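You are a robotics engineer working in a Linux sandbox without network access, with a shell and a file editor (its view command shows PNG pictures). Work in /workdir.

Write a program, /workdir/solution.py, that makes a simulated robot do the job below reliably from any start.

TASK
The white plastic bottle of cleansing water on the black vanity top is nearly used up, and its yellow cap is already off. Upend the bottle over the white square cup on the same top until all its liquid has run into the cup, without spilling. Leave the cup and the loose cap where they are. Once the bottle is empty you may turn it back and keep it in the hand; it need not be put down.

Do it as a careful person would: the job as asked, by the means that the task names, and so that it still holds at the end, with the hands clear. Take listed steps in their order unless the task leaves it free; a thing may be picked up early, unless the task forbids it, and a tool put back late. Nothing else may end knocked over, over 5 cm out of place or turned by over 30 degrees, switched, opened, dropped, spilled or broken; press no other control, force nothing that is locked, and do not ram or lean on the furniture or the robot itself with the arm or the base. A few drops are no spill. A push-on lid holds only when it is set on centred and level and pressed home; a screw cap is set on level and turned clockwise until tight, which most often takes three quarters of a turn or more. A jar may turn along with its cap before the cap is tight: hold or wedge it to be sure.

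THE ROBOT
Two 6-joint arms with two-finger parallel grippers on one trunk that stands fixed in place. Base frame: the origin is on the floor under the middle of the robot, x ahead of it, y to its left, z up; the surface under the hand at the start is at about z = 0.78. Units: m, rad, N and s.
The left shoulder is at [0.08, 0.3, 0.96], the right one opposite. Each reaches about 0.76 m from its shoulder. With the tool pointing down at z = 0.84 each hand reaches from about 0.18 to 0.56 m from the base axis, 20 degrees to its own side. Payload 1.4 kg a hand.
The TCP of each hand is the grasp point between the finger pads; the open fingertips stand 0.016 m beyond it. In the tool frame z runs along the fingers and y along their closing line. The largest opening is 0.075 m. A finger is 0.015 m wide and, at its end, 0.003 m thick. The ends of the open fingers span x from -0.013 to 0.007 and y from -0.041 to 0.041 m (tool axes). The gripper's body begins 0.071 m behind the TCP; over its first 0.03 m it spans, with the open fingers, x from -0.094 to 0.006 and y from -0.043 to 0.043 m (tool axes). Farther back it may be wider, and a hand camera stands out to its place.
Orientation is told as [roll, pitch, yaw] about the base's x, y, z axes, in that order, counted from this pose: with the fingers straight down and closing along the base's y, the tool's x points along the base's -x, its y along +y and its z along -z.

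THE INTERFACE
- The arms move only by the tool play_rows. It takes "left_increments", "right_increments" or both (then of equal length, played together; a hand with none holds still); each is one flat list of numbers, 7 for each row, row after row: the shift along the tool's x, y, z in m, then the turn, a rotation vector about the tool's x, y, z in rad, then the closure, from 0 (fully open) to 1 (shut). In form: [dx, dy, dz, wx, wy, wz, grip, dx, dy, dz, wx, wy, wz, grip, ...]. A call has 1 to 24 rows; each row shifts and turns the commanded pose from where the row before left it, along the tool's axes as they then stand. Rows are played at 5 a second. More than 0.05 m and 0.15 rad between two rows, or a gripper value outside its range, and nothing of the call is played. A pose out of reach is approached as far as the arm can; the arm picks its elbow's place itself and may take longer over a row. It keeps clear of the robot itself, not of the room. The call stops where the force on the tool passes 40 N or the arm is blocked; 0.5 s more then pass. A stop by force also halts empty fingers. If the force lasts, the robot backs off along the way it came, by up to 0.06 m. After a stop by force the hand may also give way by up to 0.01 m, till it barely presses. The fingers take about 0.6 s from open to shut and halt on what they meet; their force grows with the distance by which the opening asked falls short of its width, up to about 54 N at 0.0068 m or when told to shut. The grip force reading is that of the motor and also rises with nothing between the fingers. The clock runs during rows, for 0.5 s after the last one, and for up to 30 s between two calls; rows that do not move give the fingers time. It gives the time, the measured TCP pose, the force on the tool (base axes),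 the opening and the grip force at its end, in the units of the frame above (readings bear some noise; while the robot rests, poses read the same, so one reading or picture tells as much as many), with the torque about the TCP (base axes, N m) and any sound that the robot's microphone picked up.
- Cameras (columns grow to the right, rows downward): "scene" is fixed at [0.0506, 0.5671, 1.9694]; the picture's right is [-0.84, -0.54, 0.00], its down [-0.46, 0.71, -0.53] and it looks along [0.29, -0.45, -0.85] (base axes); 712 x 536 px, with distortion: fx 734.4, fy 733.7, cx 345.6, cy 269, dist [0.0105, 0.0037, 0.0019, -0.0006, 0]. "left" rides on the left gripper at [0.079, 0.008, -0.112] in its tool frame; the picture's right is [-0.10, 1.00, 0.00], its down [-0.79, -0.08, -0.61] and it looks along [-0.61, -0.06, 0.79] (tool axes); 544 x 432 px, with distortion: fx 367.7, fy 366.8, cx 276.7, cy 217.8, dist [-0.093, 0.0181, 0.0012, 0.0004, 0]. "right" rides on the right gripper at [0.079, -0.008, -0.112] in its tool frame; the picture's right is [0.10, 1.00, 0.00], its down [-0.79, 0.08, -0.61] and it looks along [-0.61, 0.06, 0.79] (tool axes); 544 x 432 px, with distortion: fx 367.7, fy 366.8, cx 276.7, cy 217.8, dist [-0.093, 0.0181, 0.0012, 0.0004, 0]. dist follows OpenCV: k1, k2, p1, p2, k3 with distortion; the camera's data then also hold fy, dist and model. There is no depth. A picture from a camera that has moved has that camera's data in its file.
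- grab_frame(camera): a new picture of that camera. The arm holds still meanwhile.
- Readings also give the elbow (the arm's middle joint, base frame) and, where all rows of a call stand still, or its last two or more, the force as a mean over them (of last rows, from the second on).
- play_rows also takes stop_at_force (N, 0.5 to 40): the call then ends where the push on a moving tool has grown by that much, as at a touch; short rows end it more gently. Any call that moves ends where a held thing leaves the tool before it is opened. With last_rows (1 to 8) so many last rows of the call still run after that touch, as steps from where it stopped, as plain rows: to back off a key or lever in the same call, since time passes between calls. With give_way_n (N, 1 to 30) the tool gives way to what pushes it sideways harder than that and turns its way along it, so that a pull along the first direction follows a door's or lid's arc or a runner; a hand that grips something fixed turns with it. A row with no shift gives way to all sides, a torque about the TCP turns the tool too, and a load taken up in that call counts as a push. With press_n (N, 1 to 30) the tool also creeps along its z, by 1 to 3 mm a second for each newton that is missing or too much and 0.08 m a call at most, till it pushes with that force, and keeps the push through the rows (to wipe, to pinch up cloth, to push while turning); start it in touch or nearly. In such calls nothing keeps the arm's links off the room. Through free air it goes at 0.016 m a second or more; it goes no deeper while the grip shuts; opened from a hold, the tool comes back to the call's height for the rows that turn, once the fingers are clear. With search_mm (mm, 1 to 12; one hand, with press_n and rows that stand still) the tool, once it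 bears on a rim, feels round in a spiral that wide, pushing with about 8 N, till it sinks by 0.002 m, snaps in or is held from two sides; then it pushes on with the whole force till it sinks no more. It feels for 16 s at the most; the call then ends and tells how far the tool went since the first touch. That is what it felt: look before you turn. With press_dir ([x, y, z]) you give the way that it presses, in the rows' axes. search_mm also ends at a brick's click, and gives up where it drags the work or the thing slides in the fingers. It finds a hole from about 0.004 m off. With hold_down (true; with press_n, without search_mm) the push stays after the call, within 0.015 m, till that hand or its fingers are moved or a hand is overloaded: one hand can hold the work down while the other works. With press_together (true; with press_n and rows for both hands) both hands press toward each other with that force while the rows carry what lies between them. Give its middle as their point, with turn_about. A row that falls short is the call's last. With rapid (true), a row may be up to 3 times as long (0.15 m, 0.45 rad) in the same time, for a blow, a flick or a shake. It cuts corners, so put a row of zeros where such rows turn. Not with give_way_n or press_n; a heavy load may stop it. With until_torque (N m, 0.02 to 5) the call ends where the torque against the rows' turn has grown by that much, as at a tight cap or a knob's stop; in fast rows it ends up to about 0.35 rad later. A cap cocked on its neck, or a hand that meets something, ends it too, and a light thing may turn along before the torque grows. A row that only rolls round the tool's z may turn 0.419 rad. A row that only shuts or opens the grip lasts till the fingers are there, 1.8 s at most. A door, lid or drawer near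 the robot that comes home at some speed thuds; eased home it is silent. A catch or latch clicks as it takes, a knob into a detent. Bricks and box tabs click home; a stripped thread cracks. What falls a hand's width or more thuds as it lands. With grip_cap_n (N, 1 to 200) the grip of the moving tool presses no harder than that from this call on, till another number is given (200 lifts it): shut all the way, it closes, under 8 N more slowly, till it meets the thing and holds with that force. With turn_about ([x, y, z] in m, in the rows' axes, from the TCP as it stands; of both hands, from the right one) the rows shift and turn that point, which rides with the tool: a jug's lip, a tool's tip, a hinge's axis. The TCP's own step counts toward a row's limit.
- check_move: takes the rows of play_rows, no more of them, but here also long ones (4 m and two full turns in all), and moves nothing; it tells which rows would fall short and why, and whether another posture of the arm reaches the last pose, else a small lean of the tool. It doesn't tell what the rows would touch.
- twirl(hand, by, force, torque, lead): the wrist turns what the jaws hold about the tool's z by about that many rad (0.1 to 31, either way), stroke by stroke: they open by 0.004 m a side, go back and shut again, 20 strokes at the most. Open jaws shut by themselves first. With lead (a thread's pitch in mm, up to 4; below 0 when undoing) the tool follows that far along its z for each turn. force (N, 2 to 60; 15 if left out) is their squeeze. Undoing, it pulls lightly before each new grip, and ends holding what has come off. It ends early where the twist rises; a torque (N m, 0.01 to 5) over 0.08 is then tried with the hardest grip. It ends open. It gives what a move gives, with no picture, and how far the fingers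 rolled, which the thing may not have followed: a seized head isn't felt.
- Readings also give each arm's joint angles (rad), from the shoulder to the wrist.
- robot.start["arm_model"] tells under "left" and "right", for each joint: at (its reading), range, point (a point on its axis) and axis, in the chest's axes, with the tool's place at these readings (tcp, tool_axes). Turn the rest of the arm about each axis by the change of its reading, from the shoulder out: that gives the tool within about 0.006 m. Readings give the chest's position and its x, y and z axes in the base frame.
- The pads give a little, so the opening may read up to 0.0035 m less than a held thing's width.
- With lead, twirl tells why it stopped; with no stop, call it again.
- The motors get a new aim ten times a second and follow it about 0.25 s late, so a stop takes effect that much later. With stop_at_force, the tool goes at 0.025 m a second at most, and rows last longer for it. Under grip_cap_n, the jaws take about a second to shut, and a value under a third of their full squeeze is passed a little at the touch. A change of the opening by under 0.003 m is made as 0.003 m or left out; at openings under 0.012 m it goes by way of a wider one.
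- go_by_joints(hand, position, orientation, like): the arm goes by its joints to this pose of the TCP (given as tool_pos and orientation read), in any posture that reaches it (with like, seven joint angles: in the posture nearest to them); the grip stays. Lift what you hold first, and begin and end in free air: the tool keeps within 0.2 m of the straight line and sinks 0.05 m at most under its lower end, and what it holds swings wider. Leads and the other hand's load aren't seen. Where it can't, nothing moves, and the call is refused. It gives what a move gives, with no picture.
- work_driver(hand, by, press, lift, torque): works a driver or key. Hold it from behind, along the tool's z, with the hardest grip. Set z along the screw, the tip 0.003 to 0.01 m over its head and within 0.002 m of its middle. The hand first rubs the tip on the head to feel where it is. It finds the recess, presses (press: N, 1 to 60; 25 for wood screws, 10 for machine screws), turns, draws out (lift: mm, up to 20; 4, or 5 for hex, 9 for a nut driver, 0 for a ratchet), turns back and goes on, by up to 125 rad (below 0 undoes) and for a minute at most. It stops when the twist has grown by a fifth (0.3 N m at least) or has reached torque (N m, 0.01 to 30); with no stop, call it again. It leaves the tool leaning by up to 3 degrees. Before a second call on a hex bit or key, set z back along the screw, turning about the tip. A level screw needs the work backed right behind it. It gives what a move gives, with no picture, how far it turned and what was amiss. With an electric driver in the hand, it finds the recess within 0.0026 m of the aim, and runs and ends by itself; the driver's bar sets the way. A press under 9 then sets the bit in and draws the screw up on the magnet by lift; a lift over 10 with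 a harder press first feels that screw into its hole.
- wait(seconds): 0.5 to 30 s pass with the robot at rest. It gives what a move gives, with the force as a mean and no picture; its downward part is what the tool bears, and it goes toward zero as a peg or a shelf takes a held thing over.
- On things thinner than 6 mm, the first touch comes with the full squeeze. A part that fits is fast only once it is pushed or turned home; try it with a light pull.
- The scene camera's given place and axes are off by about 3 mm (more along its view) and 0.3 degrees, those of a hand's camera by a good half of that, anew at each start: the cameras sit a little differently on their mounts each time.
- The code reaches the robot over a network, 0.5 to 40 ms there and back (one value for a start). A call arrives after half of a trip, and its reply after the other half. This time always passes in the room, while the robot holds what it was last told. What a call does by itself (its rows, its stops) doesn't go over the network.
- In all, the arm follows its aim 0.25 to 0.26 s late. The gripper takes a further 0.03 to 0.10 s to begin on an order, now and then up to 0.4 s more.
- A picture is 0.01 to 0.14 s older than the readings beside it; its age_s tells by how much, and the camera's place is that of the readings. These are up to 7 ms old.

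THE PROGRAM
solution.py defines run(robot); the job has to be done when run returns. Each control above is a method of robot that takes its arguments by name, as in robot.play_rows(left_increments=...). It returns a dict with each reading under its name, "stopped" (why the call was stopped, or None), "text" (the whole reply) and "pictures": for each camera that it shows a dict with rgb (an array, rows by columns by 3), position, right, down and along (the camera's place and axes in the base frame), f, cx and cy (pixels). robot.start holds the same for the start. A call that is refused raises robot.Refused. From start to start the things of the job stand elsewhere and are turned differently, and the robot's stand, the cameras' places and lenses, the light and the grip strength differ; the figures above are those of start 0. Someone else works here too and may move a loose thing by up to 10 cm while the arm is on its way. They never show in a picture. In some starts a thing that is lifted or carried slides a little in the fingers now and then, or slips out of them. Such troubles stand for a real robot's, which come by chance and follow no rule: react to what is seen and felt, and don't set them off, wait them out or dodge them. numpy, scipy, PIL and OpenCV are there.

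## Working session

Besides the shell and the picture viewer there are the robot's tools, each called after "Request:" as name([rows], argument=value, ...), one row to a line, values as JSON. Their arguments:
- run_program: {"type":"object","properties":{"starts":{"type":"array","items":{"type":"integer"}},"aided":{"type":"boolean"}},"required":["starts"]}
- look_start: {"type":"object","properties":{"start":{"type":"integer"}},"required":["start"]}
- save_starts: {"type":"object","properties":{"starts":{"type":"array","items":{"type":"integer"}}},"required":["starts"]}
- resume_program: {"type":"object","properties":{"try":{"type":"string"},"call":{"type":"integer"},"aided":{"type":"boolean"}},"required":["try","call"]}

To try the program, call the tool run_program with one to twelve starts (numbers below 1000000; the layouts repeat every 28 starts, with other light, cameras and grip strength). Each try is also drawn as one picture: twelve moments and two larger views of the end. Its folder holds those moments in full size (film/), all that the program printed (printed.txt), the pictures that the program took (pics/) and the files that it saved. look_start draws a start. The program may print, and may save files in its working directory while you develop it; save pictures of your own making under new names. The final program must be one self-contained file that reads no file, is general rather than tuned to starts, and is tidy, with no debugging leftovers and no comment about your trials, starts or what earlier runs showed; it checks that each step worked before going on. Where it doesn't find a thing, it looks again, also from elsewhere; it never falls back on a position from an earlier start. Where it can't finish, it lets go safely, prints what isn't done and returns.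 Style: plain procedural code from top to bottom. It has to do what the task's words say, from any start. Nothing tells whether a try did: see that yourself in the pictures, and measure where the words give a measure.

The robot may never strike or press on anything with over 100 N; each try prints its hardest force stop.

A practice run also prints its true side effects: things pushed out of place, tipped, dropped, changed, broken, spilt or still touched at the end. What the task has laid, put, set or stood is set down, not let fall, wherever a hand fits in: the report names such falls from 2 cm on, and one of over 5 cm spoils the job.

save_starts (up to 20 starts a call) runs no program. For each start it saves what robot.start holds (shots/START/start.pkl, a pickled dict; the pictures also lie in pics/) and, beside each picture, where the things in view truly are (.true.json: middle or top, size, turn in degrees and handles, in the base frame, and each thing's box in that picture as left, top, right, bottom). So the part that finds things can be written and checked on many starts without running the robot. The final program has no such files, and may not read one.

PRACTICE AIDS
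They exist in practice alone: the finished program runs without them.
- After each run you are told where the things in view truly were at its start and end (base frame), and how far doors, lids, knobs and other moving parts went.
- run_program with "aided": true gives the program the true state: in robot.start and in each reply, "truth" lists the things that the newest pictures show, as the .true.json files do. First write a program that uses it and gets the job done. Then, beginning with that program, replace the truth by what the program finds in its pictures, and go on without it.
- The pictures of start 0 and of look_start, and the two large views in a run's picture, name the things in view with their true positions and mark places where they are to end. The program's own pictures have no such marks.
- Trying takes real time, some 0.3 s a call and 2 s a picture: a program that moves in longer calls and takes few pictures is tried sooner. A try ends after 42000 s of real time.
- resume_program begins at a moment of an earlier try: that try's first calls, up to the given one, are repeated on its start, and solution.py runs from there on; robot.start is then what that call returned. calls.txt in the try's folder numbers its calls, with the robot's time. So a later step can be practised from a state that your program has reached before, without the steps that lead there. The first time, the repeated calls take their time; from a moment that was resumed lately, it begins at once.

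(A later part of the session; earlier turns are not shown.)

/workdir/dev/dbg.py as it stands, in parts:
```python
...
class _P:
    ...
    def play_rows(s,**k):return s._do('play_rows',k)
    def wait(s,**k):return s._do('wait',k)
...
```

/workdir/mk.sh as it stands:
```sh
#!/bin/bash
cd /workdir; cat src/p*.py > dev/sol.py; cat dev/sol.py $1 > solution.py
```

```bash
cd /workdir; cat src/p5_find.py src/p6_plan.py
```

```text
# ---------------------------------------------------------------- finding the things

# Views over the top for the left hand (the right one mirrors them): eye, target, roll.
SURVEY = [((0.36, 0.34, 1.10), (0.54, 0.04, 0.82), 0.0), ((0.32, 0.22, 1.15), (0.53, -0.02, 0.82), 0.5),
          ((0.27, 0.14, 1.16), (0.58, 0.02, 0.82), 0.0), ((0.22, 0.22, 1.10), (0.58, 0.00, 0.83), -0.4)]
SECOND_SURVEY = [((0.24, 0.30, 1.08), (0.42, 0.12, 0.82), 0.0), ((0.20, 0.16, 1.10), (0.42, -0.08, 0.82), 0.0),
                 ((0.34, 0.14, 1.12), (0.68, 0.10, 0.82), 0.0), ((0.36, 0.30, 1.08), (0.64, -0.10, 0.82), 0.0)]


def survey(job, arm, spots):
    """Look over the top from several postures, and end where the hand waits."""
    mirror = np.array([1, arm["side"], 1])
    postures = [look_posture(arm, mirror * eye, mirror * target, arm["side"] * roll) for eye, target, roll in spots]
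    arm["grip"] = 0.9
    views = []
    for q in [*postures, watch_posture(arm)]:
        if q is not None:
            move(job, arm, [q])
            views += look(job, arm["hand"])
    return views


def evidence(sightings):
    return sum((sighting["score"] - 0.3) * sighting["shown"] for sighting in sightings)


def best_place(job, views, shape, area):
    """Where in the area a shape shows best, and its sightings there."""
    found = search_top(job, views, shape, *area)
    places = [found + [0, 0, 0, yaw] for yaw in SHAPES[shape]["turns"]]
    return max(({"shape": shape, "place": place, "sightings": sight(job, views, shape, resting(shape, place), 0.012)}
                for place in places), key=lambda stand: evidence(stand["sightings"]))


def locate(job, name, views):
    """Find a thing anywhere on the top, upright or else fallen over. Tells whether it shows."""
    for shape in THINGS[name]:
        stand = best_place(job, views, shape, (SEARCH_X, SEARCH_Y))
        if evidence(stand["sightings"]) > 0.8:
            job["stand"][name] = stand
            job["stands"].append(stand)
            return True
    return False


def locate_again(job, name, views):
    """Find a thing where it was or near there, and keep the sightings. Tells whether it shows.

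    job["stand"][name] stays the same entry as long as the thing stays in its place.
    """
    known = job["stand"][name]
    pose = resting(known["shape"], known["place"])
    near = sight(job, views, known["shape"], pose, 0.008)
    there = [sighting for sighting in near if np.linalg.norm(misfit(job, sighting, pose)) < 6]
    if not len(there) == len(near) > 1:
        stand = best_place(job, views, known["shape"], [(at - 0.14, at + 0.14) for at in known["place"][:2]])
        if evidence(there) <= max(0.8 * evidence(stand["sightings"]), 0.1):
            if evidence(stand["sightings"]) < 0.3:
                return False
            job["stand"][name] = stand
            job["stands"].append(stand)
            return True
    known["sightings"] += there
    return True


def find_rack(job):
    """The front left corner of the rack behind the things, from the features that the surveys matched."""
    points = [np.zeros((0, 3))]
    for pair in job["pairs"]:
        origin, base, first, second = rays_in_room(job, pair)
        across = np.cross(unit(first), unit(second)) + 1e-9
        spread = np.linalg.norm(across, axis=1)
        depth = (np.cross(base, unit(second)) * across).sum(axis=1) / spread ** 2
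        meet = (spread > 0.12) & (np.abs(across @ base) / spread < 0.005 * depth)
        points.append((origin + unit(first) * depth[:, None])[meet])
    x, y, z = np.vstack(points).T
    last = np.max([stand["place"][:2] for stand in job["stand"].values()], axis=0)
    behind = (z > TOP_Z + 0.025) & (x > last[0] + 0.04) & (x < 1.05) & (y > -0.15) & (y < 0.35)
    if behind.sum() < 12:
        return last + [0.08, 0.08]
    front = np.percentile(x[behind], 20) - 0.004
    return np.array([front, max(np.percentile(y[behind & (x < front + 0.06)], 95), last[1] + 0.03)])


def find_things(job):
    """Look for bottle and cup with both hands and the scene camera, again from elsewhere if need be."""
    job["stand"], views = {}, []
    for spots in (SURVEY, SECOND_SURVEY):
        for arm in job["arms"].values():
            own = survey(job, arm, spots)
            pairs = match_features(own)
            if not arm["guess"].any():
                calibrate_wrist(job, arm, pairs)
            job["pairs"] += pairs
            views += own
        views += look(job, "scene")
        missing = [name for name in THINGS if name not in job["stand"] and not locate(job, name, views)]
        if not missing:
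            adjust(job)
            job["rack"] = find_rack(job)
            return
    raise RuntimeError(f"no {' and no '.join(missing)} is in sight")


def has_moved(job, views, needed=None):
    """Look whether the things still stand in their places. The hands may hide any but the needed one."""
    before = dict(job["stand"])
    for name in before:
        if not locate_again(job, name, views) and name == needed:
            raise RuntimeError(f"the {name} is no longer in sight")
    adjust(job)
    return any(np.linalg.norm(job["stand"][name]["place"][:2] - old["place"][:2]) > 0.008
               for name, old in before.items())


# ---------------------------------------------------------------- following the bottle in the hand

def between_pads(pose):
    """The bottle's pose in the tool's frame, once the pads have centred it."""
    return pose[0] * [1, 0, 1], turn([0, np.arctan2(pose[1][0, 2], pose[1][2, 2]), 0])


BOTTLE_WALL = round_rings([(z, BOTTLE_RADIUS) for z in np.arange(0.008, 0.086, 0.0007)], 120)
SLIDE_SIZES = np.array([0.005, 0.002, 5 * DEG, 3 * DEG])     # along the tool's x and z, pivot and spin


def label_marks(view, blur):
    """The edges of the print that run across the held bottle, which light and gloss change little."""
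    log = np.log(view["red"] + 15)
    detail = cv2.GaussianBlur(log, (0, 0), blur) - cv2.GaussianBlur(log, (0, 0), blur, sigmaY=2.5 * blur)
    slope = cv2.Sobel(detail, -1, 0, 1) * blur / 8
    return slope / np.hypot(slope, 0.04) * view["load"]


def wall_pixels(arm, view, spots, held):
    foot, axes = seen_from(camera_on_tool(arm), held)
    return np.float32(to_pixels(view, spots @ axes.T + foot))


def note_label(arm, view):
    """Keep the picture of the freshly gripped bottle, and the spots of its wall that show in it."""
    to_eye = unit(seen_from(arm["held"], camera_on_tool(arm))[0] - BOTTLE_WALL)
    spots = BOTTLE_WALL[(to_eye * BOTTLE_WALL)[:, :2].sum(axis=1) > 0.3 * BOTTLE_RADIUS]
    spots = spots[sample(view["load"], wall_pixels(arm, view, spots, arm["held"])) > 0]
    arm["label"], arm["slide"] = (view, spots, arm["held"]), np.zeros(4)


def slid(held, slide):
    """The bottle's pose in the tool's frame after a slide, given in units of SLIDE_SIZES."""
    x, z, pivot, spin = slide * SLIDE_SIZES
    return compose(compose(([x, 0, z], turn([0, pivot, 0])), held), (np.zeros(3), turn(spin * UP)))


def slide_by_label(arm, view):
    """The slide that lays the label of the first picture over this one, or None where too little print shows."""
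    first_view, spots, first_held = arm["label"]
    if len(spots) < 500:
        return None

    def read(marks, slide):
        pixels = wall_pixels(arm, view, spots, slid(first_held, slide))
        return cv2.remap(marks, pixels[None], None, cv2.INTER_LINEAR)[0]

    def misses(slide):
        return np.r_[read(now, slide) - first, slide - arm["slide"]]

    guesses = [arm["slide"] + [x, 0, pivot, 0] for x in np.arange(-4, 4.1, 0.25) for pivot in np.arange(-4, 4.1, 0.5)]
    for blur in (4.0, 2.5, 1.3):
        first, now = read(label_marks(first_view, blur), np.zeros(4)), label_marks(view, blur)
        origin = min(guesses, key=lambda slide: np.linalg.norm(misses(slide))) - 1
        best = origin + least_squares(lambda step: misses(origin + step), np.ones(4), diff_step=0.01).x
        guesses = [best, arm["slide"]]
    return best if np.corrcoef(first, read(now, best))[0, 1] > 0.6 else None


def slide_by_outline(arm, view):
    """The slide as the bottle's outline shows it, or None where it doesn't show.

    That is less exact, and shade makes the neck look short: only a clear pivot or a longer neck counts.
    """
    camera, first_held = camera_on_tool(arm), arm["label"][2]
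    fit = fit_outline({**view, "free": view["free"] + view["load"]}, "bottle", seen_from(camera, arm["held"]), 0.012)
    if fit is None or fit["score"] < FAINT_SCORE:
        return None
    if fit["score"] < CLEAR_SCORE:
        return arm["slide"]

    def misses(step):
        seen = seen_from(camera, slid(first_held, arm["slide"] + step))
        return np.r_[step / 2, fit["rows"] @ change_between(fit["pose"], seen) + fit["rest"]]

    step = least_squares(misses, np.zeros(4)).x
    x, _, pivot, _ = step * SLIDE_SIZES
    return arm["slide"] + step * [x < -0.006, 0, abs(pivot) > 4 * DEG, 0]


def follow_bottle(arm, view):
    """Follow the held bottle, which may slide or turn between the pads. Tells whether the hand's view shows it."""
    slide = slide_by_label(arm, view)
    if slide is None:
        slide = slide_by_outline(arm, view)
    if slide is not None:
        arm["slide"], arm["held"] = slide, between_pads(slid(arm["label"][2], slide))
    return slide is not None


def has_slid(job, arm, views):
    """Look whether the bottle has slid in the hand, whose own view comes first. The hold has to be sound."""
    before = arm["held"]
    pose = compose(true_tool(arm, read_joints(job["reply"], arm["hand"])), before)
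    if not follow_bottle(arm, views[0]) and not sight(job, views[1:], "bottle", pose, 0.012):
        raise RuntimeError("the bottle no longer sits in the hand as it was taken")
    down, out, _, _ = arm["slide"] * SLIDE_SIZES
    if down > 0.008 or out > 0.005:
        raise RuntimeError("the bottle has slid to the edge of the pads")
    return np.linalg.norm(change_between(before, arm["held"]) * [1, 1, 1, 0.1, 0.1, 0.1]) > 0.004


# ---------------------------------------------------------------- planning

GRASP_HEIGHT = 0.078
GRASP_DEPTH = -0.003                      # how far the TCP goes beyond the bottle's axis
HELD_WIDTH = 0.046
LIP_LEAD = 0.014                          # the lip stays this far short of the cup's middle
CURTAIN_CORNER = (-0.12, 0.125)           # from the rack's front left corner
READY_TILT = 68 * DEG                     # the little liquid that is left stays in up to this tilt
EMPTY_TILT = 128 * DEG                    # from here on the bottle's shoulder holds nothing back

# Upending takes two turns of the wrist, which keep the gripper above the stream: its last joint rolls
# almost to the stop, then its middle joint swings aside. A stage on this way is the wrist's slope, swing
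# and roll, and how far short of the cup's middle it aims. The flatter ways are for a cup that is far off.
POUR_WAYS = [between(np.array([[5 * DEG, 0, 0, 0], [first * DEG, -0.4, 0.4, 0], [first * DEG, -0.4, 1.99, 0],
                               [last * DEG, -1.37, 1.99, short]]), 9) * [1, side, side, 1]
             for first, last, short in ((62, 62, 0), (54, 54, 0), (52, 44, 0.004), (46, 35, 0.014))
             for side in (1, -1)]

# Balls (x, y, z, radius) that cover the gripper's body and its camera, in the tool's frame.
BODY_BALLS = np.array([[-0.043, 0, -0.11, 0.035], [-0.043, 0, -0.167, 0.04], [0.04, 0, -0.12, 0.02],
                       [0.087, 0.008, -0.122, 0.023], [0.087, -0.008, -0.122, 0.023]]
                      + [[x, y, -0.075, 0.012] for x in (-0.085, -0.043, 0) for y in (-0.035, 0, 0.035)])
BOTTLE_SKIN = round_rings([(z, np.interp(z, *np.transpose(BOTTLE_PROFILE)))
                           for z in np.r_[0:0.08:0.016, 0.08:BOTTLE_HEIGHT:10j]], 20)


def hand_balls(held):
    """Balls that cover a hand, open or with the bottle at the pose held, in the tool's frame."""
    points = [] if held is None else [BOTTLE_SKIN @ held[1].T + held[0]]
    for side in (1, -1):
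        corners = finger_corners(0.075 if held is None else HELD_WIDTH, side)
        points.append([(a + b) / 2 for a, b in itertools.combinations_with_replacement(corners, 2)])
        points.append(between(corners[[0, 3, 4, 5]], 6))
    points = np.vstack(points)
    return np.vstack([BODY_BALLS, np.column_stack([points, np.zeros(len(points))])])


def arm_balls(arm, q, hand):
    """The centres and radii of the hand's balls and of balls over forearm and wrist, in the base frame."""
    tool, axes, points, directions = true_chain(arm, q)
    motor = points[4] + 0.025 * directions[4] * np.sign(directions[4] @ (points[4] - points[3]))
    links = np.vstack([np.linspace(points[2], points[3], 5), motor, points[5]])
    return np.vstack([links, tool + hand[:, :3] @ axes.T]), np.r_[np.full(len(links), 0.04), hand[:, 3]]


def beside(job, name, points):
    """How far points are outside of a thing's ground plan."""
    stand = job["stand"][name]
    half_x, half_y, corner = SHAPES[stand["shape"]]["plan"]
    offsets = np.abs((points - stand["place"][:3]) @ turn(stand["place"][3] * UP))[:, :2]
    return np.linalg.norm(np.maximum(offsets + corner - [half_x, half_y], 0), axis=1) - corner


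def clearance(job, arm, postures, held=None, things=("cup",)):
    """The least room on the way through the postures: to top, other arm, rack, curtain and things."""
    other = job["arms"][OTHER[arm["hand"]]]
    others, other_radii = arm_balls(other, other["q"], BODY_BALLS)
    hand, rooms = hand_balls(held), []
    for q in between(postures, 5):
        centres, radii = arm_balls(arm, q, hand)
        gaps = [centres[:, 2] - TOP_Z, (cdist(centres, others) - other_radii).min(axis=1) - 0.06,
                job["rack"][0] - centres[:, 0],
                np.linalg.norm(np.maximum(job["rack"] + CURTAIN_CORNER - centres[:, :2], 0), axis=1)]
        for name in things:
            above = centres[:, 2] - TOP_Z - SHAPES[job["stand"][name]["shape"]]["height"]
            gaps.append(np.hypot(np.maximum(beside(job, name, centres), 0), np.maximum(above, 0)))
        rooms.append((np.min(gaps, axis=0) - radii).min())
    return min(rooms)


def tilt_of(arm, q, held):
    return np.arccos(np.clip(compose(true_tool(arm, q), held)[1][2, 2], -1, 1))


def lift_poses(bottle):
    """The poses of the bottle as it is lifted from this one. A fallen bottle rises mouth first."""
    foot, axes = bottle
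    righting = 0.6 * np.cross(axes[:, 2], UP)
    return [(foot + height * UP, turn(part * righting) @ axes) for height, part in ((0.06, 0.6), (0.125, 1.0))]


def solve_hold(arm, bottle, held, q):
    """Joint readings near q that put the held bottle at this pose, or None."""
    return None if q is None else solve_pose(arm, *compose(bottle, seen_from(held, ORIGIN)), q)


def plan_grasp(job, arm, swing, pitch):
    """Postures to take the bottle with the tool swung round it and pitched toward its foot, or None."""
    stand = job["stand"]["bottle"]
    foot, axes = resting(stand["shape"], stand["place"])
    middle = foot + axes @ THING_MIDDLE
    bearing = np.arctan2(*(middle - arm["points"][0])[1::-1])
    axes = (turn(bearing * UP) if stand["shape"] == "bottle" else axes) @ turn(swing * UP)
    tool = np.array([GRASP_DEPTH, 0, GRASP_HEIGHT]), turn([0, pitch - np.pi / 2, 0]) @ FINGERS_DOWN
    held = seen_from(tool, ORIGIN)
    eye = middle + turn((bearing + np.clip(swing, -0.6, 0.6)) * UP) @ [-0.29, 0, 0.98 - middle[2]]
    postures = [look_posture(arm, eye, middle)]
    approach = [(foot - back * axes[:, 0] + up * UP, axes) for back, up in ((0.075, 0.005), (0.04, 0.002), (0, 0))]
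    for bottle in approach + lift_poses((foot, axes)):
        postures.append(solve_hold(arm, bottle, held, postures[-1]))
    if postures[-1] is None:
        return None
    room = min(clearance(job, arm, [watch_posture(arm), *postures[:2]], things=THINGS),
               clearance(job, arm, postures[1:4]), clearance(job, arm, postures[4:], held))
    if room < 0.003:
        return None
    cost = (100 * max(0.03 - room, 0) + 300 * max(0.012 - room, 0) + 2 * swing ** 2
            + 4 * max(postures[1][2] - 2.5, 0) + 4 * max(0.9 - postures[-1][2], 0))
    return {"arm": arm, "swing": swing, "pitch": pitch, "look": postures[:1], "before": postures[1:2],
            "reach": postures[2:4], "lift": postures[4:], "held": held, "cost": cost}


def lip_of(bottle):
    """The lowest point of the mouth of the bottle at this pose, and its axis."""
    axis = bottle[1][:, 2]
    return bottle[0] + BOTTLE_HEIGHT * axis - NECK_RADIUS * unit(UP - axis[2] * axis), axis


def pour_posture(job, arm, held, stage, height=0.0):
    """The posture at this stage with the lip over the cup, as low as the hand can go, or None.

    The liquid leaves the lip as a fan of drops, so the hand keeps closest to the rim while it runs.
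    """
    slope, swing, roll, short = stage
    aim, hand = job["stand"]["cup"]["place"][:3] - [short, 0, 0], hand_balls(held)
    q = np.array([0.5, 0.6, 1.5, 0.0, np.pi / 2 + swing, roll])
    for _ in range(25):
        q[3] = np.pi / 2 + slope - q[1] - q[2]
        tool, axes, points, directions = true_chain(arm, q)
        lip, axis = lip_of(compose((tool, axes), held))
        shift = np.r_[(aim - LIP_LEAD * axis - lip)[:2], 0]
        centres = tool + hand[:, :3] @ axes.T + shift
        gap = np.interp(np.arccos(axis[2]) / DEG, [72, 90, 112, 132], [0.018, 0.007, 0.007, 0.014])
        allowed = CUP_HEIGHT + gap - 1.5 * np.maximum(beside(job, "cup", centres) - hand[:, 3] - gap, 0)
        shift[2] = height + (TOP_Z + np.maximum(allowed, 0.025) + hand[:, 3] - centres[:, 2]).max()
        if np.linalg.norm(shift) < 3e-4:
            return q if np.allclose(q, within_range(arm, q)) else None
        moves = np.cross(directions, lip - points)
        step = np.linalg.solve(np.column_stack([moves[0], moves[1] - moves[3], moves[2] - moves[3]]), shift)
        q[:3] += step * min(1.0, 0.4 / np.abs(step).max())
        q[2] = max(q[2], 0.3)
    return None


def plan_pour(job, arm, held, way):
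    """The stages of this way that upend the bottle over the cup, and a posture to begin from, or None."""
    stages, postures = [], []
    for stage in way:
        q = pour_posture(job, arm, held, stage)
        if q is not None and tilt_of(arm, q, held) < READY_TILT:
            stages, postures = [stage], [q]
        elif (postures and q is not None and tilt_of(arm, q, held) > tilt_of(arm, postures[-1], held)
              and clearance(job, arm, [postures[-1], q], held) > 0.004):
            stages.append(stage)
            postures.append(q)
        elif postures:
            break
    if not postures or tilt_of(arm, postures[-1], held) < EMPTY_TILT + 2 * DEG:
        return None
    above = (pour_posture(job, arm, held, stages[0], height) for height in (0.08, 0.06, 0.04))
    ready = next((q for q in above if q is not None and clearance(job, arm, [q, postures[0]], held) > 0.008), None)
    if ready is None:
        return None
    room = clearance(job, arm, [ready, *postures], held, things=())
    cost = (8 * (np.pi - tilt_of(arm, postures[-1], held)) + 100 * max(0.025 - room, 0)
            + 2 * max(0.9 - min(q[2] for q in postures), 0) + 0.5 * (way[0][2] < 0))
    return {"stages": stages, "ready": ready, "cost": cost}


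def cheapest_first(plans):
    return sorted(filter(None, plans), key=lambda plan: plan["cost"])


def plan_carry(job, arm, held, start, end):
    """Postures from start to end that keep clear of everything and the liquid in, or None."""
    for rise in (0.0, 0.03, 0.06, 0.09):
        way = [start, *[raised(arm, q, rise) for q in (start, end)], end]
        if (all(q is not None for q in way) and clearance(job, arm, way[1:3], held) > 0.018
                and max(tilt_of(arm, q, held) for q in between(way[1:3], 8)) < READY_TILT + 5 * DEG):
            return way[1:]
    return None
```

```bash
cd /workdir; cat src/p2_vision.py; ls runs | tail -20; ls runs/030_start105; cat runs/030_start105/printed.txt
```

```text
# ---------------------------------------------------------------- outlines in pictures

def round_rings(profile, count=40):
    angles = np.arange(count) * 2 * np.pi / count
    return np.array([[r * np.cos(a), r * np.sin(a), z] for z, r in profile for a in angles])


def square_ring(z, half_x, half_y, corner):
    """A rectangle with rounded corners."""
    angles = (np.arange(24) + 0.5) * np.pi / 12
    x, y = np.cos(angles), np.sin(angles)
    return np.column_stack([np.sign(x) * (half_x - corner) + corner * x,
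                            np.sign(y) * (half_y - corner) + corner * y, np.full(24, z)])


# Each shape: the corners of its convex parts, the inner edge of its opening, its pose at rest on the top, the
# yaws to search and the turns to try from the best one, and its height and ground plan (half sides, corner).
SHAPES = {
    "bottle": {"parts": [round_rings(BOTTLE_PROFILE[:-1]), round_rings(BOTTLE_PROFILE[-2:])],
               "opening": round_rings([(BOTTLE_HEIGHT, NECK_RADIUS - 0.0005)]),
               "rest": ORIGIN, "yaws": [0.0], "turns": [0.0],
               "height": BOTTLE_HEIGHT, "plan": (BOTTLE_RADIUS,) * 3},
    "cup": {"parts": [np.vstack([square_ring(0.0046, 0.0312, 0.0291, 0.0123),
                                 square_ring(CUP_HEIGHT, 0.0361, 0.0341, 0.012)])],
            "opening": square_ring(CUP_HEIGHT, 0.0322, 0.0302, 0.0082),
            "rest": ORIGIN, "yaws": np.arange(0, 90, 15) * DEG, "turns": [0.0, 90 * DEG],
            "height": CUP_HEIGHT, "plan": (0.0361, 0.0341, 0.012)},
}
SHAPES["fallen bottle"] = {
    **SHAPES["bottle"], "rest": (np.array([-BOTTLE_HEIGHT / 2, 0, BOTTLE_RADIUS]), turn([0, 90 * DEG, 0])),
    "yaws": np.arange(0, 360, 12) * DEG, "turns": np.arange(-8, 9, 4) * DEG,
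    "height": 2 * BOTTLE_RADIUS, "plan": (BOTTLE_HEIGHT / 2, BOTTLE_RADIUS, 0.005)}
THINGS = {"bottle": ("bottle", "fallen bottle"), "cup": ("cup",)}


def finger_corners(width, side):
    """The corners of one finger, in the tool's frame."""
    corners = np.array([[-0.005, 0.001, 0.018], [0.007, 0.001, 0.018], [0.007, 0.012, -0.02],
                        [-0.035, 0.004, -0.005], [-0.065, 0.01, -0.026], [-0.094, 0.0, -0.047],
                        [-0.094, 0.02, -0.05], [-0.045, 0.026, -0.05], [0.007, 0.03, -0.05],
                        [0.007, 0.0, -0.05]])
    return (corners + [0, width / 2, 0]) * [1, side, 1]


def to_pixels(view, points):
    """Where points, given in the camera's frame, show in its picture."""
    depth = np.maximum(points[..., 2], 0.01)
    x, y = points[..., 0] / depth, points[..., 1] / depth
    k1, k2, p1, p2, k3 = view["dist"]
    r = np.minimum(x * x + y * y, 1.6)
    bent = [x * k + 2 * p1 * x * y + p2 * (r + 2 * x * x), y * k + p1 * (r + 2 * y * y) + 2 * p2 * x * y]
    return np.stack(bent, axis=-1) * view["focal"] + view["centre"]


def load_parts(arm):
    """The corners of the held bottle's parts, in the tool's frame."""
    return [part @ arm["held"][1].T + arm["held"][0] for part in SHAPES["bottle"]["parts"] if arm["held"]]


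def covered(view, camera, parts, margin=6):
    """The pixels that these convex parts hide from a camera, whose pose is given in the parts' frame."""
    mask = np.zeros_like(view["free"])
    for corners in parts:
        pixels = to_pixels(view, (corners - camera[0]) @ camera[1])
        cv2.fillConvexPoly(mask, cv2.convexHull(pixels.astype(np.int32)), 1)
    return cv2.dilate(mask, np.ones((2 * margin + 1,) * 2, np.uint8))


def make_view(job, camera, picture):
    """A picture with its camera's data, its edge directions and the part that the fingers leave free."""
    grey = picture["rgb"].astype(np.float32).mean(axis=2)
    view = {"camera": camera, "pose": read_camera(picture),
            "focal": np.array([picture["f"], picture.get("fy", picture["f"])]),
            "centre": np.array([picture["cx"], picture["cy"]]),
            "dist": np.array(picture.get("dist", np.zeros(5)), float),
            "grey": cv2.GaussianBlur((grey + 5) ** 0.75, (0, 0), 0.8),
            "red": np.float32(picture["rgb"][..., 0]), "free": np.zeros(grey.shape, np.uint8), "load": 0}
    view["free"][3:-3, 3:-3] = 1
    if camera in HANDS:
        arm = job["arms"][camera]
        view["q"] = read_joints(job["reply"], camera)
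        palm = np.array([[x, y, -0.056] for x in (-0.094, 0.008) for y in (-0.06, 0.06)])
        width, mount = job["reply"][camera + "_gripper_width"], (arm["camera"], arm["camera_axes"])
        view["free"] &= 1 - covered(view, mount, [palm, finger_corners(width, 1), finger_corners(width, -1)])
        view["load"] = view["free"] & covered(view, mount, load_parts(arm))
    log = cv2.GaussianBlur(np.log(grey + 15), (0, 0), 0.9)
    gx, gy = cv2.Sobel(log, -1, 1, 0) / 8, cv2.Sobel(log, -1, 0, 1) / 8
    size = np.sqrt(gx * gx + gy * gy + 0.025 ** 2)
    gx, gy = gx / size, gy / size
    edges = cv2.GaussianBlur(np.dstack([gx, gy, gx * gx - gy * gy, 2 * gx * gy]), (0, 0), 1.0)
    view["edges"] = edges * view["free"][..., None]
    view["free"] -= view["load"]
    return view


def view_pose(job, view):
    """Where the camera truly was, by the present calibration."""
    if view["camera"] == "scene":
        errors = job["scene_errors"]
        return view["pose"][0] + errors[:3], turn(errors[3:]) @ view["pose"][1]
    arm = job["arms"][view["camera"]]
    return compose(true_tool(arm, view["q"]), camera_on_tool(arm))


def compose(outer, inner):
    return outer[0] + outer[1] @ inner[0], outer[1] @ inner[1]


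def seen_from(frame, pose):
    return frame[1].T @ (pose[0] - frame[0]), frame[1].T @ pose[1]


def resting(shape, place):
    """The pose of a shape that rests at place = (x, y, z, yaw)."""
    return compose((place[:3], turn(place[3] * UP)), SHAPES[shape]["rest"])


def walk_hull(view, corners, pose, step):
    """Points along the outline of a convex part, their outward normals, and the outline in pixels."""
    def pixels_of(points):
        return to_pixels(view, points @ pose[1].T + pose[0])

    seen = corners @ pose[1].T + pose[0]
    hull = cv2.convexHull(np.float32(seen[:, :2] / np.maximum(seen[:, 2:], 0.01)), returnPoints=False).ravel()
    loop = corners[np.r_[hull, hull[0]]]
    border = pixels_of(loop)
    way = np.r_[0, np.cumsum(np.linalg.norm(np.diff(border, axis=0), axis=1))]
    count = int(np.clip(way[-1] / step, 4, 400))
    stations = (np.arange(count) + 0.5) * way[-1] / count
    behind, points, ahead = [np.column_stack([np.interp((stations + d) % way[-1], way, c) for c in loop.T])
                             for d in (-0.7, 0.0, 0.7)]
    tangents = pixels_of(ahead) - pixels_of(behind) + 1e-9
    return points, unit(tangents[:, ::-1] * [1, -1]), np.float32(border)


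def outline(view, shape, pose, step):
    """A thing's edges at a pose in the camera's frame: points on it, and normals from light to dark."""
    def depth_inside(points, border):
        pixels = to_pixels(view, points @ pose[1].T + pose[0]).tolist()
        return np.array([cv2.pointPolygonTest(border, pixel, True) for pixel in pixels])

    parts = [walk_hull(view, corners, pose, step) for corners in SHAPES[shape]["parts"]]
    edges = []
    for part in parts:
        keep = np.ones(len(part[0]), bool)
        for other in parts:
            if other is not part:
                keep &= depth_inside(part[0], other[2]) < -0.5
        edges.append((part[0][keep], part[1][keep]))
    opening = SHAPES[shape]["opening"]
    if unit(pose[1] @ opening.mean(axis=0) + pose[0]) @ pose[1][:, 2] < -0.25:
        points, normals, _ = walk_hull(view, opening, pose, step)
        keep = np.max([depth_inside(points, part[2]) for part in parts], axis=0) > 2.0
        edges.append((points[keep], -normals[keep]))
    return np.vstack([e[0] for e in edges]), np.vstack([e[1] for e in edges])


def sample(image, pixels):
    columns = np.clip(pixels[..., 0] + 0.5, 0, image.shape[1] - 1).astype(int)
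    rows = np.clip(pixels[..., 1] + 0.5, 0, image.shape[0] - 1).astype(int)
    return image[rows, columns]


def edge_score(view, points, normals):
    """How well the picture's edges follow an outline: about 0 by chance, 1 at best."""
    nx, ny = normals.T
    wanted = np.column_stack([-0.3 * nx, -0.3 * ny, 0.7 * (nx * nx - ny * ny), 1.4 * nx * ny])
    return np.einsum("...ij,ij->...", sample(view["edges"], to_pixels(view, points)), wanted) / len(normals)


def nearest_edges(view, pixels, normals, reach):
    """The clearest edge across the outline within reach pixels of each point, and a weight for it."""
    offsets = np.arange(-reach - 1, reach + 1.01, 0.5)
    profile = 0
    for aside in (-1, 0, 1):
        spots = np.float32((pixels + aside * normals[:, ::-1] * [1, -1])[:, None] + offsets[:, None] * normals[:, None])
        profile = profile + cv2.remap(view["grey"], spots[..., 0], spots[..., 1], cv2.INTER_LINEAR,
                                      borderMode=cv2.BORDER_REPLICATE) / 3
    drop = profile[:, :-2] - profile[:, 2:]
    strength, offsets = np.maximum(drop, -0.6 * drop), offsets[2:-2]
    before, here, after = strength[:, :-2], strength[:, 1:-1], strength[:, 2:]
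    merit = np.sqrt(here) * ((here >= before) & (here > after)) * np.exp(-0.6 * (offsets / reach) ** 2)
    best = np.arange(len(pixels)), merit.argmax(axis=1)
    bend = np.minimum(before[best] - 2 * here[best] + after[best], -1e-6)
    shifts = offsets[best[1]] + 0.25 * np.clip((before[best] - after[best]) / bend, -1, 1)
    weights = np.clip(here[best] - 0.2, 0, 1) * (merit[best] > 0) * sample(view["free"], pixels)
    return pixels + shifts[:, None] * normals, weights


THING_MIDDLE = np.array([0.0, 0.0, 0.06])
CLEAR_SCORE, FAINT_SCORE = 0.48, 0.36


def nudged(pose, change):
    """A pose, shifted by change[:3] and turned about the thing's middle by change[3:]."""
    axes = turn(change[3:]) @ pose[1]
    return pose[0] + change[:3] + (pose[1] - axes) @ THING_MIDDLE, axes


def change_between(start, end):
    return np.r_[end[0] - start[0] + (end[1] - start[1]) @ THING_MIDDLE, turn_between(start[1], end[1])]


def fit_outline(view, shape, pose, slack):
    """Fit a thing's outline to the picture, from a pose that is up to slack (m) off.

    Gives None where too little of it shows, else the fitted pose in the camera's frame, its
    edge score, and the linear misfit (rows @ change + rest, in standard deviations) around it.
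    """
    middle = pose[0] + pose[1] @ THING_MIDDLE
    if middle[2] < 0.05:
        return None
    points, normals = outline(view, shape, pose, 3.0)
    points = points @ pose[1].T + pose[0]
    if sample(view["free"], to_pixels(view, points)).mean() < 0.35:
        return None
    distance = np.linalg.norm(middle)
    steps = np.linspace(-slack, slack, 2 * int(slack * view["focal"][0] / distance / 1.5) + 3)
    shifts = np.array([[x, y, 0] + ahead * slack * unit(middle) for x in steps for y in steps for ahead in (-1, 0, 1)])
    scores = edge_score(view, points[::2] + shifts[:, None], normals[::2])
    change = np.r_[shifts[np.argmax(scores - 0.03 * (shifts ** 2).sum(axis=1) / slack ** 2)], 0, 0, 0]
    leeway = np.r_[[2 * slack] * 3, [0.04] * 3] + np.r_[0, 0, 0, 0.1 * np.abs(pose[1][:, 2])]
    for reach in (4, 3, 2, 2):
        now = nudged(pose, change)
        points, normals = outline(view, shape, now, 3.0)
        pixels = to_pixels(view, points @ now[1].T + now[0])
        targets, weights = nearest_edges(view, pixels, normals, reach)
        moved = [nudged(now, 1e-5 * e) for e in np.eye(6)]
        slopes = np.column_stack([((to_pixels(view, points @ m[1].T + m[0]) - pixels) * normals).sum(axis=1) / 1e-5
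                                  for m in moved])
        misses, step = ((pixels - targets) * normals).sum(axis=1), np.zeros(6)
        for _ in range(8):
            trust = weights / np.hypot(1, (slopes @ step + misses) / (0.25 * reach))
            step = -np.linalg.lstsq(np.vstack([slopes * trust[:, None], np.diag(1 / leeway)]),
                                    np.r_[misses * trust, change / leeway], rcond=None)[0]
        change = change + step
    pose = nudged(pose, change)
    points = points @ pose[1].T + pose[0]
    shown = sample(view["free"], to_pixels(view, points)).mean()
    if shown < 0.35:
        return None
    basis, rows = np.linalg.qr(slopes * trust[:, None])
    floor = np.r_[[0.0005 + 0.003 * distance] * 2, 0.0005 + 0.008 * distance, [0.01] * 3]
    whiten = np.linalg.inv(np.linalg.cholesky(np.eye(6) + (rows * floor ** 2) @ rows.T))
    return {"view": view, "pose": pose, "shown": shown, "score": edge_score(view, points, normals) / shown,
            "rows": whiten @ rows, "rest": whiten @ basis.T @ ((slopes @ step + misses) * trust)}


def sight(job, views, shape, pose, slack):
    """The outlines that clearly show a thing near this pose in the base frame."""
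    fits = [fit_outline(view, shape, seen_from(view_pose(job, view), pose), slack) for view in views]
    return [fit for fit in fits if fit and fit["score"] > CLEAR_SCORE]


def misfit(job, sighting, pose):
    """How far a pose in the base frame is from what a fitted outline showed."""
    seen = seen_from(view_pose(job, sighting["view"]), pose)
    return sighting["rows"] @ change_between(sighting["pose"], seen) + sighting["rest"]


def search_top(job, views, shape, x_range, y_range):
    """The place in this area where the views best support a shape's outline."""
    cell, tile = 0.004, 12
    xs, ys = [np.arange(np.ceil((high - low) / cell / tile) * tile) * cell + low for low, high in (x_range, y_range)]
    grid = np.stack(np.meshgrid(xs, ys, [TOP_Z], indexing="ij"), axis=-1)[:, :, 0]
    yaws = SHAPES[shape]["yaws"]
    support = np.zeros((len(yaws), len(xs), len(ys)))
    for view in views:
        camera = view_pose(job, view)
        scores = np.zeros_like(support)
        for i, j in itertools.product(range(0, len(xs), tile), range(0, len(ys), tile)):
            feet = (grid[i:i + tile, j:j + tile] - camera[0]) @ camera[1]
            foot = feet.mean(axis=(0, 1))
            if foot[2] < 0.08 or not sample(view["free"], to_pixels(view, feet + camera[1][2] * 0.06)).any():
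                continue
            for k, yaw in enumerate(yaws):
                shift, axes = compose((np.zeros(3), camera[1].T), resting(shape, np.r_[0, 0, 0, yaw]))
                points, normals = outline(view, shape, (foot + shift, axes), 0.007 * view["focal"][0] / foot[2])
                points = feet[:, :, None] + (points @ axes.T + shift)
                scores[k, i:i + tile, j:j + tile] = edge_score(view, points, normals)
        support += np.maximum(maximum_filter(scores, size=(1, 5, 5)) - 0.15, 0) + 0.1 * scores
    k, i, j = np.unravel_index(support.argmax(), support.shape)
    return np.r_[grid[i, j], yaws[k]]
024_start63
025_start63
026_start63
027_start91
028_start58
028_start69
028_start73
029_start58
029_start73
030_start100
030_start101
030_start102
030_start103
030_start104
030_start105
030_start106
030_start107
030_start108
030_start109
031_start105
calls.txt
film
film.png
pics
printed.txt
solution.py
Done: the bottle was upended over the cup and has drained.
```

```bash
cd /workdir; tail -25 runs/030_start105/calls.txt | cut -c1-220; ls runs/030_start105/film; tail -25 runs/030_start104/calls.txt | cut -c1-160
```

```text
66 94.8 s grab_frame
67 94.8 s grab_frame
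68 99.3 s play_rows
69 99.3 s grab_frame
70 99.3 s grab_frame
71 101.8 s play_rows
72 101.8 s grab_frame
73 101.8 s grab_frame
74 104.3 s play_rows
75 104.3 s grab_frame
76 104.3 s grab_frame
77 106.8 s play_rows
78 106.8 s grab_frame
79 106.8 s grab_frame
80 109.5 s play_rows
81 109.5 s grab_frame
82 109.5 s grab_frame
83 111.9 s play_rows
84 111.9 s grab_frame
85 112.0 s grab_frame
86 120.6 s wait
87 120.6 s grab_frame
88 126.2 s play_rows
89 128.9 s play_rows
90 133.4 s play_rows
00_0s.png
01_12s.png
02_25s.png
03_41s.png
04_48s.png
05_59s.png
06_65s.png
07_77s.png
08_85s.png
09_99s.png
10_121s.png
11_133s.png
64 88.2 s grab_frame
65 88.2 s grab_frame
66 92.8 s play_rows
67 92.8 s grab_frame
68 92.8 s grab_frame
69 95.9 s play_rows
70 95.9 s grab_frame
71 96.0 s grab_frame
72 98.5 s play_rows
73 98.5 s grab_frame
74 98.6 s grab_frame
75 101.1 s play_rows
76 101.1 s grab_frame
77 101.2 s grab_frame
78 103.7 s play_rows
79 103.7 s grab_frame
80 103.8 s grab_frame
81 106.3 s play_rows
82 106.3 s grab_frame
83 106.4 s grab_frame
84 115.1 s wait
85 115.1 s grab_frame
86 120.7 s play_rows
87 123.2 s play_rows
88 127.5 s play_rows
```

View /workdir/runs/030_start105/film.png

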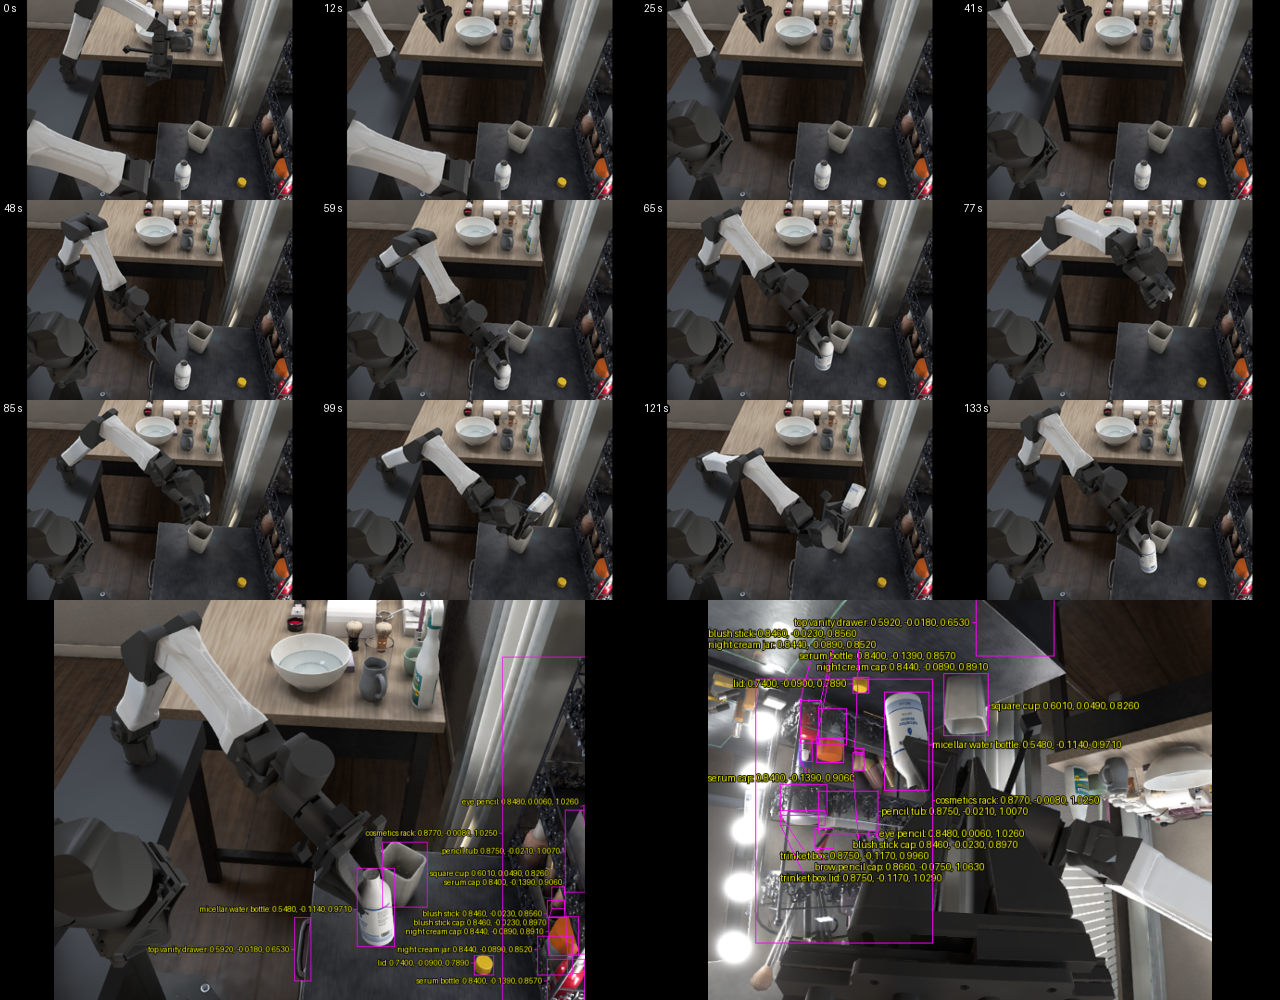

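```bash
cd /workdir; cat runs/031_start105/printed.txt; tail -30 runs/031_start105/calls.txt | tr '\n' ';'; ls runs/031_start105 runs/031_start105/pics | tr '\n' ' ' | cut -c1-1500; tail -30 runs/031_start105/solution.py
```

```text
74 104.3 s play_rows;75 104.3 s grab_frame;76 104.3 s grab_frame;77 106.8 s play_rows;78 106.8 s grab_frame;79 106.8 s grab_frame;80 109.5 s play_rows;81 109.5 s grab_frame;82 109.5 s grab_frame;83 111.9 s play_rows;84 111.9 s grab_frame;85 112.0 s grab_frame;86 120.6 s wait;87 120.6 s grab_frame;88 126.2 s play_rows;89 128.9 s play_rows;90 133.4 s play_rows;91 133.4 s grab_frame;92 134.4 s wait;93 134.4 s grab_frame;94 135.4 s wait;95 135.4 s grab_frame;96 136.9 s wait;97 136.9 s grab_frame;98 139.4 s wait;99 139.4 s grab_frame;100 144.0 s wait;101 144.0 s grab_frame;102 152.5 s wait;103 152.5 s grab_frame;runs/031_start105: calls.txt film film.png out.txt pics printed.txt solution.py  runs/031_start105/pics: 109_left.json 109_left.png 111_left.json 111_left.png 113_left.json 113_left.png 116_left.json 116_left.png 118_left.json 118_left.png 120_left.json 120_left.png 123_left.json 123_left.png 
def run(robot):
    r=robot.start;out=[]
    def note(r):
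        p=robot.grab_frame(camera='left');T=p['truth'];T=T.get('things',T) if isinstance(T,dict) else T
        b=[t for t in T if 'micellar' in t['name']]
        out.append(f"{r['time']:.1f} {r['left_tool_pos']} {r['left_orientation']} w{r['left_gripper_width']} f{r['left_gripper_force']} {[(t['centre'],t.get('tilt'),t['yaw']) for t in b]}")
    note(r)
    for s in (.5,.5,1,2,4,8):note(robot.wait(seconds=s))
    open('out.txt','w').write('\n'.join(out))
```

```bash
cd /workdir; cat runs/031_start105/out.txt; python - <<'E'
from PIL import Image
ims=[Image.open(f'runs/030_start105/pics/{n}') for n in sorted(__import__('os').listdir('runs/030_start105/pics')) if n.endswith('left.png')][-1:]
ims+=[Image.open(f'runs/031_start105/pics/{n}_left.png') for n in (109,111,123)]
W=Image.new('RGB',(4*330,432))
for i,m in enumerate(ims):W.paste(m.crop((110,0,440,432)),(330*i,0))
W.save('pics/v.png')
E
```

```text
133.4 [0.5357, -0.1087, 0.9838] [-0.201, -1.213, -0.478] w0.0448 f16.1 [([0.548, -0.114, 0.971], 11, -56.0)]
134.4 [0.5357, -0.1086, 0.9837] [-0.199, -1.213, -0.478] w0.0448 f16.2 [([0.548, -0.114, 0.971], 11, -56.0)]
135.4 [0.5357, -0.1086, 0.9837] [-0.199, -1.213, -0.478] w0.0448 f16.6 [([0.548, -0.114, 0.971], 11, -56.0)]
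136.9 [0.5367, -0.1074, 0.9841] [-0.205, -1.213, -0.471] w0.0448 f16.6 [([0.548, -0.114, 0.971], 11, -56.0)]
139.4 [0.5355, -0.1086, 0.984] [-0.199, -1.213, -0.474] w0.0448 f16.0 [([0.548, -0.114, 0.971], 11, -55.0)]
144.0 [0.5358, -0.1092, 0.9848] [-0.21, -1.217, -0.464] w0.0448 f15.5 [([0.547, -0.115, 0.972], 12, -55.0)]
152.5 [0.5344, -0.1084, 0.9833] [-0.201, -1.209, -0.475] w0.0448 f15.4 [([0.546, -0.114, 0.971], 11, -55.0)]
```

View /workdir/pics/v.png

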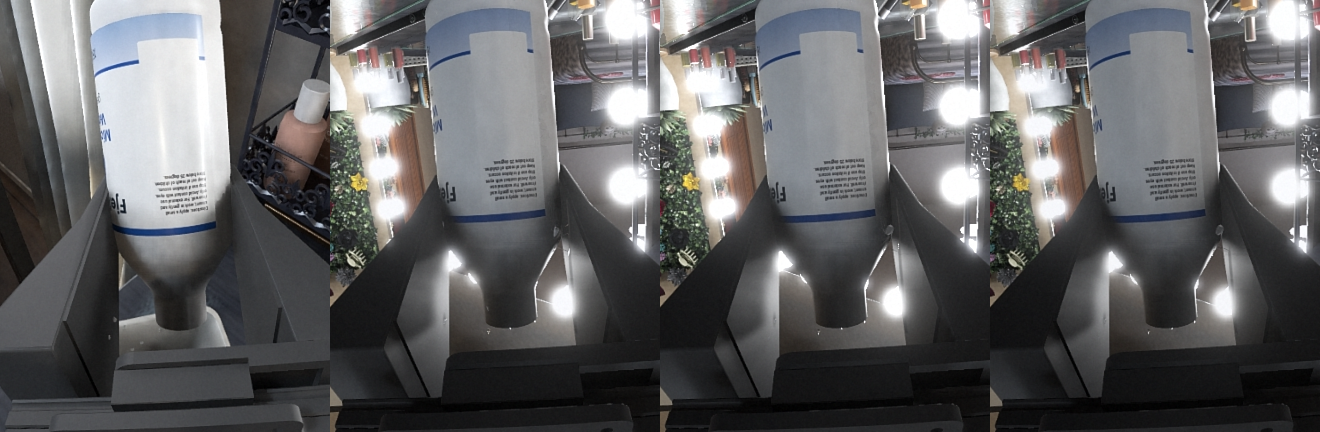

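```bash
cd /workdir; cat shots/*/pics/*.true.json 2>/dev/null | grep -o '"name": "[^"]*"' | sort | uniq -c | sort -rn | awk '{$1=$1};1' | tr '\n' ';'; grep -rl -i "polish" --include=*.txt --include=*.json . | head
```

```text
120 "name": "wide vanity drawer";120 "name": "top vanity drawer";120 "name": "square cup";120 "name": "micellar water bottle";120 "name": "glass plate";117 "name": "contour palette lid";117 "name": "blush palette lid";87 "name": "lid";57 "name": "foundation bottle";54 "name": "foundation cap";51 "name": "wedge perfume bottle";42 "name": "end vanity drawer";42 "name": "cuticle oil cap";42 "name": "cuticle oil bottle";42 "name": "concealer tube cap";30 "name": "serum cap";27 "name": "mirror colour key";24 "name": "mirror power key";24 "name": "contour palette";18 "name": "water jug";15 "name": "blush palette";12 "name": "serum bottle";9 "name": "mirror dimmer key";9 "name": "lash case lid";6 "name": "rinsing bowl";6 "name": "concealer tube";3 "name": "lash case";
```

```bash
cd /workdir; cat > solution.py <<'E'
def run(robot):
    return
E
```

```text
(no output)
```

Request:
resume_program(try="030_start105", call=90, aided=true)

```text
start 105: the program ran to its end; ended at 133 s after 0 calls; force stops 0; side effects: none; picture: runs/032_start105/film.png
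truly, at the start (base frame, m): micellar water bottle middle [0.544, -0.107, 0.846], turned -44.0 degrees; square cup middle [0.601, 0.049, 0.826], turned 148.0 degrees; blush palette lid middle [0.504, -0.275, 0.662], turned to -0.0 degrees (shut 0.0, open 130.0); wide vanity drawer middle [0.572, -0.357, 0.682], slid to 0.024 (shut 0.0, open 0.281); contour palette lid middle [0.513, -0.425, 0.662], turned to -0.0 degrees (shut 0.0, open 130.0); glass plate middle [0.657, -0.509, 0.782], turned -88.0 degrees; water jug middle [0.56, 0.66, 0.83], turned -70.0 degrees; lid middle [0.74, -0.09, 0.789], turned -90.0 degrees; top vanity drawer middle [0.592, -0.018, 0.653], slid to 0.0 (shut 0.0, open 0.281); rinsing bowl middle [0.385, 0.735, 0.825], turned -90.0 degrees
truly, at the end (base frame, m): micellar water bottle middle [0.548, -0.112, 0.971], turned -55.0 degrees; square cup middle [0.601, 0.049, 0.826], turned 148.0 degrees; lid middle [0.74, -0.09, 0.789], turned -90.0 degrees; serum cap middle [0.84, -0.139, 0.906], turned -90.0 degrees; night cream cap middle [0.844, -0.089, 0.891], turned -90.0 degrees; eye pencil middle [0.848, 0.006, 1.026], turned -90.0 degrees; blush stick cap middle [0.846, -0.023, 0.897], turned -90.0 degrees; serum bottle middle [0.84, -0.139, 0.857], turned -90.0 degrees; night cream jar middle [0.844, -0.089, 0.852], turned -90.0 degrees; trinket box middle [0.875, -0.117, 0.996], turned -90.0 degrees; brow pencil cap middle [0.866, -0.075, 1.063], turned -90.0 degrees; trinket box lid middle [0.875, -0.117, 1.029], turned to -0.0 degrees (shut 0.0, open 95.0); top vanity drawer middle [0.592, -0.018, 0.653], slid to 0.0 (shut 0.0, open 0.281); blush stick middle [0.846, -0.023, 0.856], turned -90.0 degrees; pencil tub middle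 [0.875, -0.021, 1.007], turned -90.0 degrees; cosmetics rack middle [0.877, -0.008, 1.025], turned -90.0 degrees
truly, parts that move: blush palette lid turns from 0 (shut) to 130 (open) degrees: -0 at the start, -0 to -0 on the way, -0 at the end; wide vanity drawer slides from 0 (shut) to 281 (open) mm: 24 at the start, 24 to 24 on the way, 24 at the end; contour palette lid turns from 0 (shut) to 130 (open) degrees: -0 at the start, -0 to -0 on the way, -0 at the end; top vanity drawer slides from 0 (shut) to 281 (open) mm: 0 at the start, 0 to 0 on the way, 0 at the end; trinket box lid turns from 0 (shut) to 95 (open) degrees: -0 at the start, -0 to -0 on the way, -0 at the end
```

```bash
cd /workdir; cat > solution.py <<'E'
def run(robot):
    robot.play_rows(left_increments=[0,0,0,0,0,0,0]*7)
    robot.wait(seconds=2)
E
```

```text
(no output)
```

Request:
resume_program(try="030_start105", call=90, aided=true)

```text
start 105: the program ran to its end; ended at 138 s after 2 calls; force stops 0; side effects: polish remover tipped; picture: runs/033_start105/film.png
truly, at the start (base frame, m): micellar water bottle middle [0.544, -0.107, 0.846], turned -44.0 degrees; square cup middle [0.601, 0.049, 0.826], turned 148.0 degrees; blush palette lid middle [0.504, -0.275, 0.662], turned to -0.0 degrees (shut 0.0, open 130.0); wide vanity drawer middle [0.572, -0.357, 0.682], slid to 0.024 (shut 0.0, open 0.281); contour palette lid middle [0.513, -0.425, 0.662], turned to -0.0 degrees (shut 0.0, open 130.0); glass plate middle [0.657, -0.509, 0.782], turned -88.0 degrees; water jug middle [0.56, 0.66, 0.83], turned -70.0 degrees; lid middle [0.74, -0.09, 0.789], turned -90.0 degrees; top vanity drawer middle [0.592, -0.018, 0.653], slid to 0.0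 (shut 0.0, open 0.281); rinsing bowl middle [0.385, 0.735, 0.825], turned -90.0 degrees
truly, at the end (base frame, m): micellar water bottle middle [0.697, -0.092, 0.804], turned 41.0 degrees; square cup middle [0.601, 0.049, 0.826], turned 148.0 degrees; lid middle [0.742, -0.089, 0.789], turned -91.0 degrees; serum cap middle [0.84, -0.139, 0.906], turned -90.0 degrees; night cream cap middle [0.844, -0.089, 0.891], turned -90.0 degrees; eye pencil middle [0.848, 0.006, 1.026], turned -90.0 degrees; blush stick cap middle [0.846, -0.023, 0.897], turned -90.0 degrees; serum bottle middle [0.84, -0.139, 0.857], turned -90.0 degrees; night cream jar middle [0.844, -0.089, 0.852], turned -90.0 degrees; trinket box middle [0.875, -0.117, 0.996], turned -90.0 degrees; brow pencil cap middle [0.866, -0.075, 1.063], turned -90.0 degrees; trinket box lid middle [0.875, -0.117, 1.029], turned to -0.0 degrees (shut 0.0, open 95.0); top vanity drawer middle [0.592, -0.018, 0.653], slid to 0.0 (shut 0.0, open 0.281); blush stick middle [0.846, -0.023, 0.856], turned -90.0 degrees; pencil tub middle [0.875, -0.021, 1.007], turned -90.0 degrees; cosmetics rack middle [0.877, -0.008, 1.025], turned -90.0 degrees
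truly, parts that move: blush palette lid turns from 0 (shut) to 130 (open) degrees: -0 at the start, -0 to -0 on the way, -0 at the end; wide vanity drawer slides from 0 (shut) to 281 (open) mm: 24 at the start, 24 to 24 on the way, 24 at the end; contour palette lid turns from 0 (shut) to 130 (open) degrees: -0 at the start, -0 to -0 on the way, -0 at the end; top vanity drawer slides from 0 (shut) to 281 (open) mm: 0 at the start, 0 to 0 on the way, 0 at the end; trinket box lid turns from 0 (shut) to 95 (open) degrees: -0 at the start, -0 to -0 on the way, -0 at the end
```

```bash
cd /workdir; ./mk.sh; md5sum solution.py final_v1.py
```

```text
7cf4cef8ab226a1cde04d577805c4b34  solution.py
7cf4cef8ab226a1cde04d577805c4b34  final_v1.py
```

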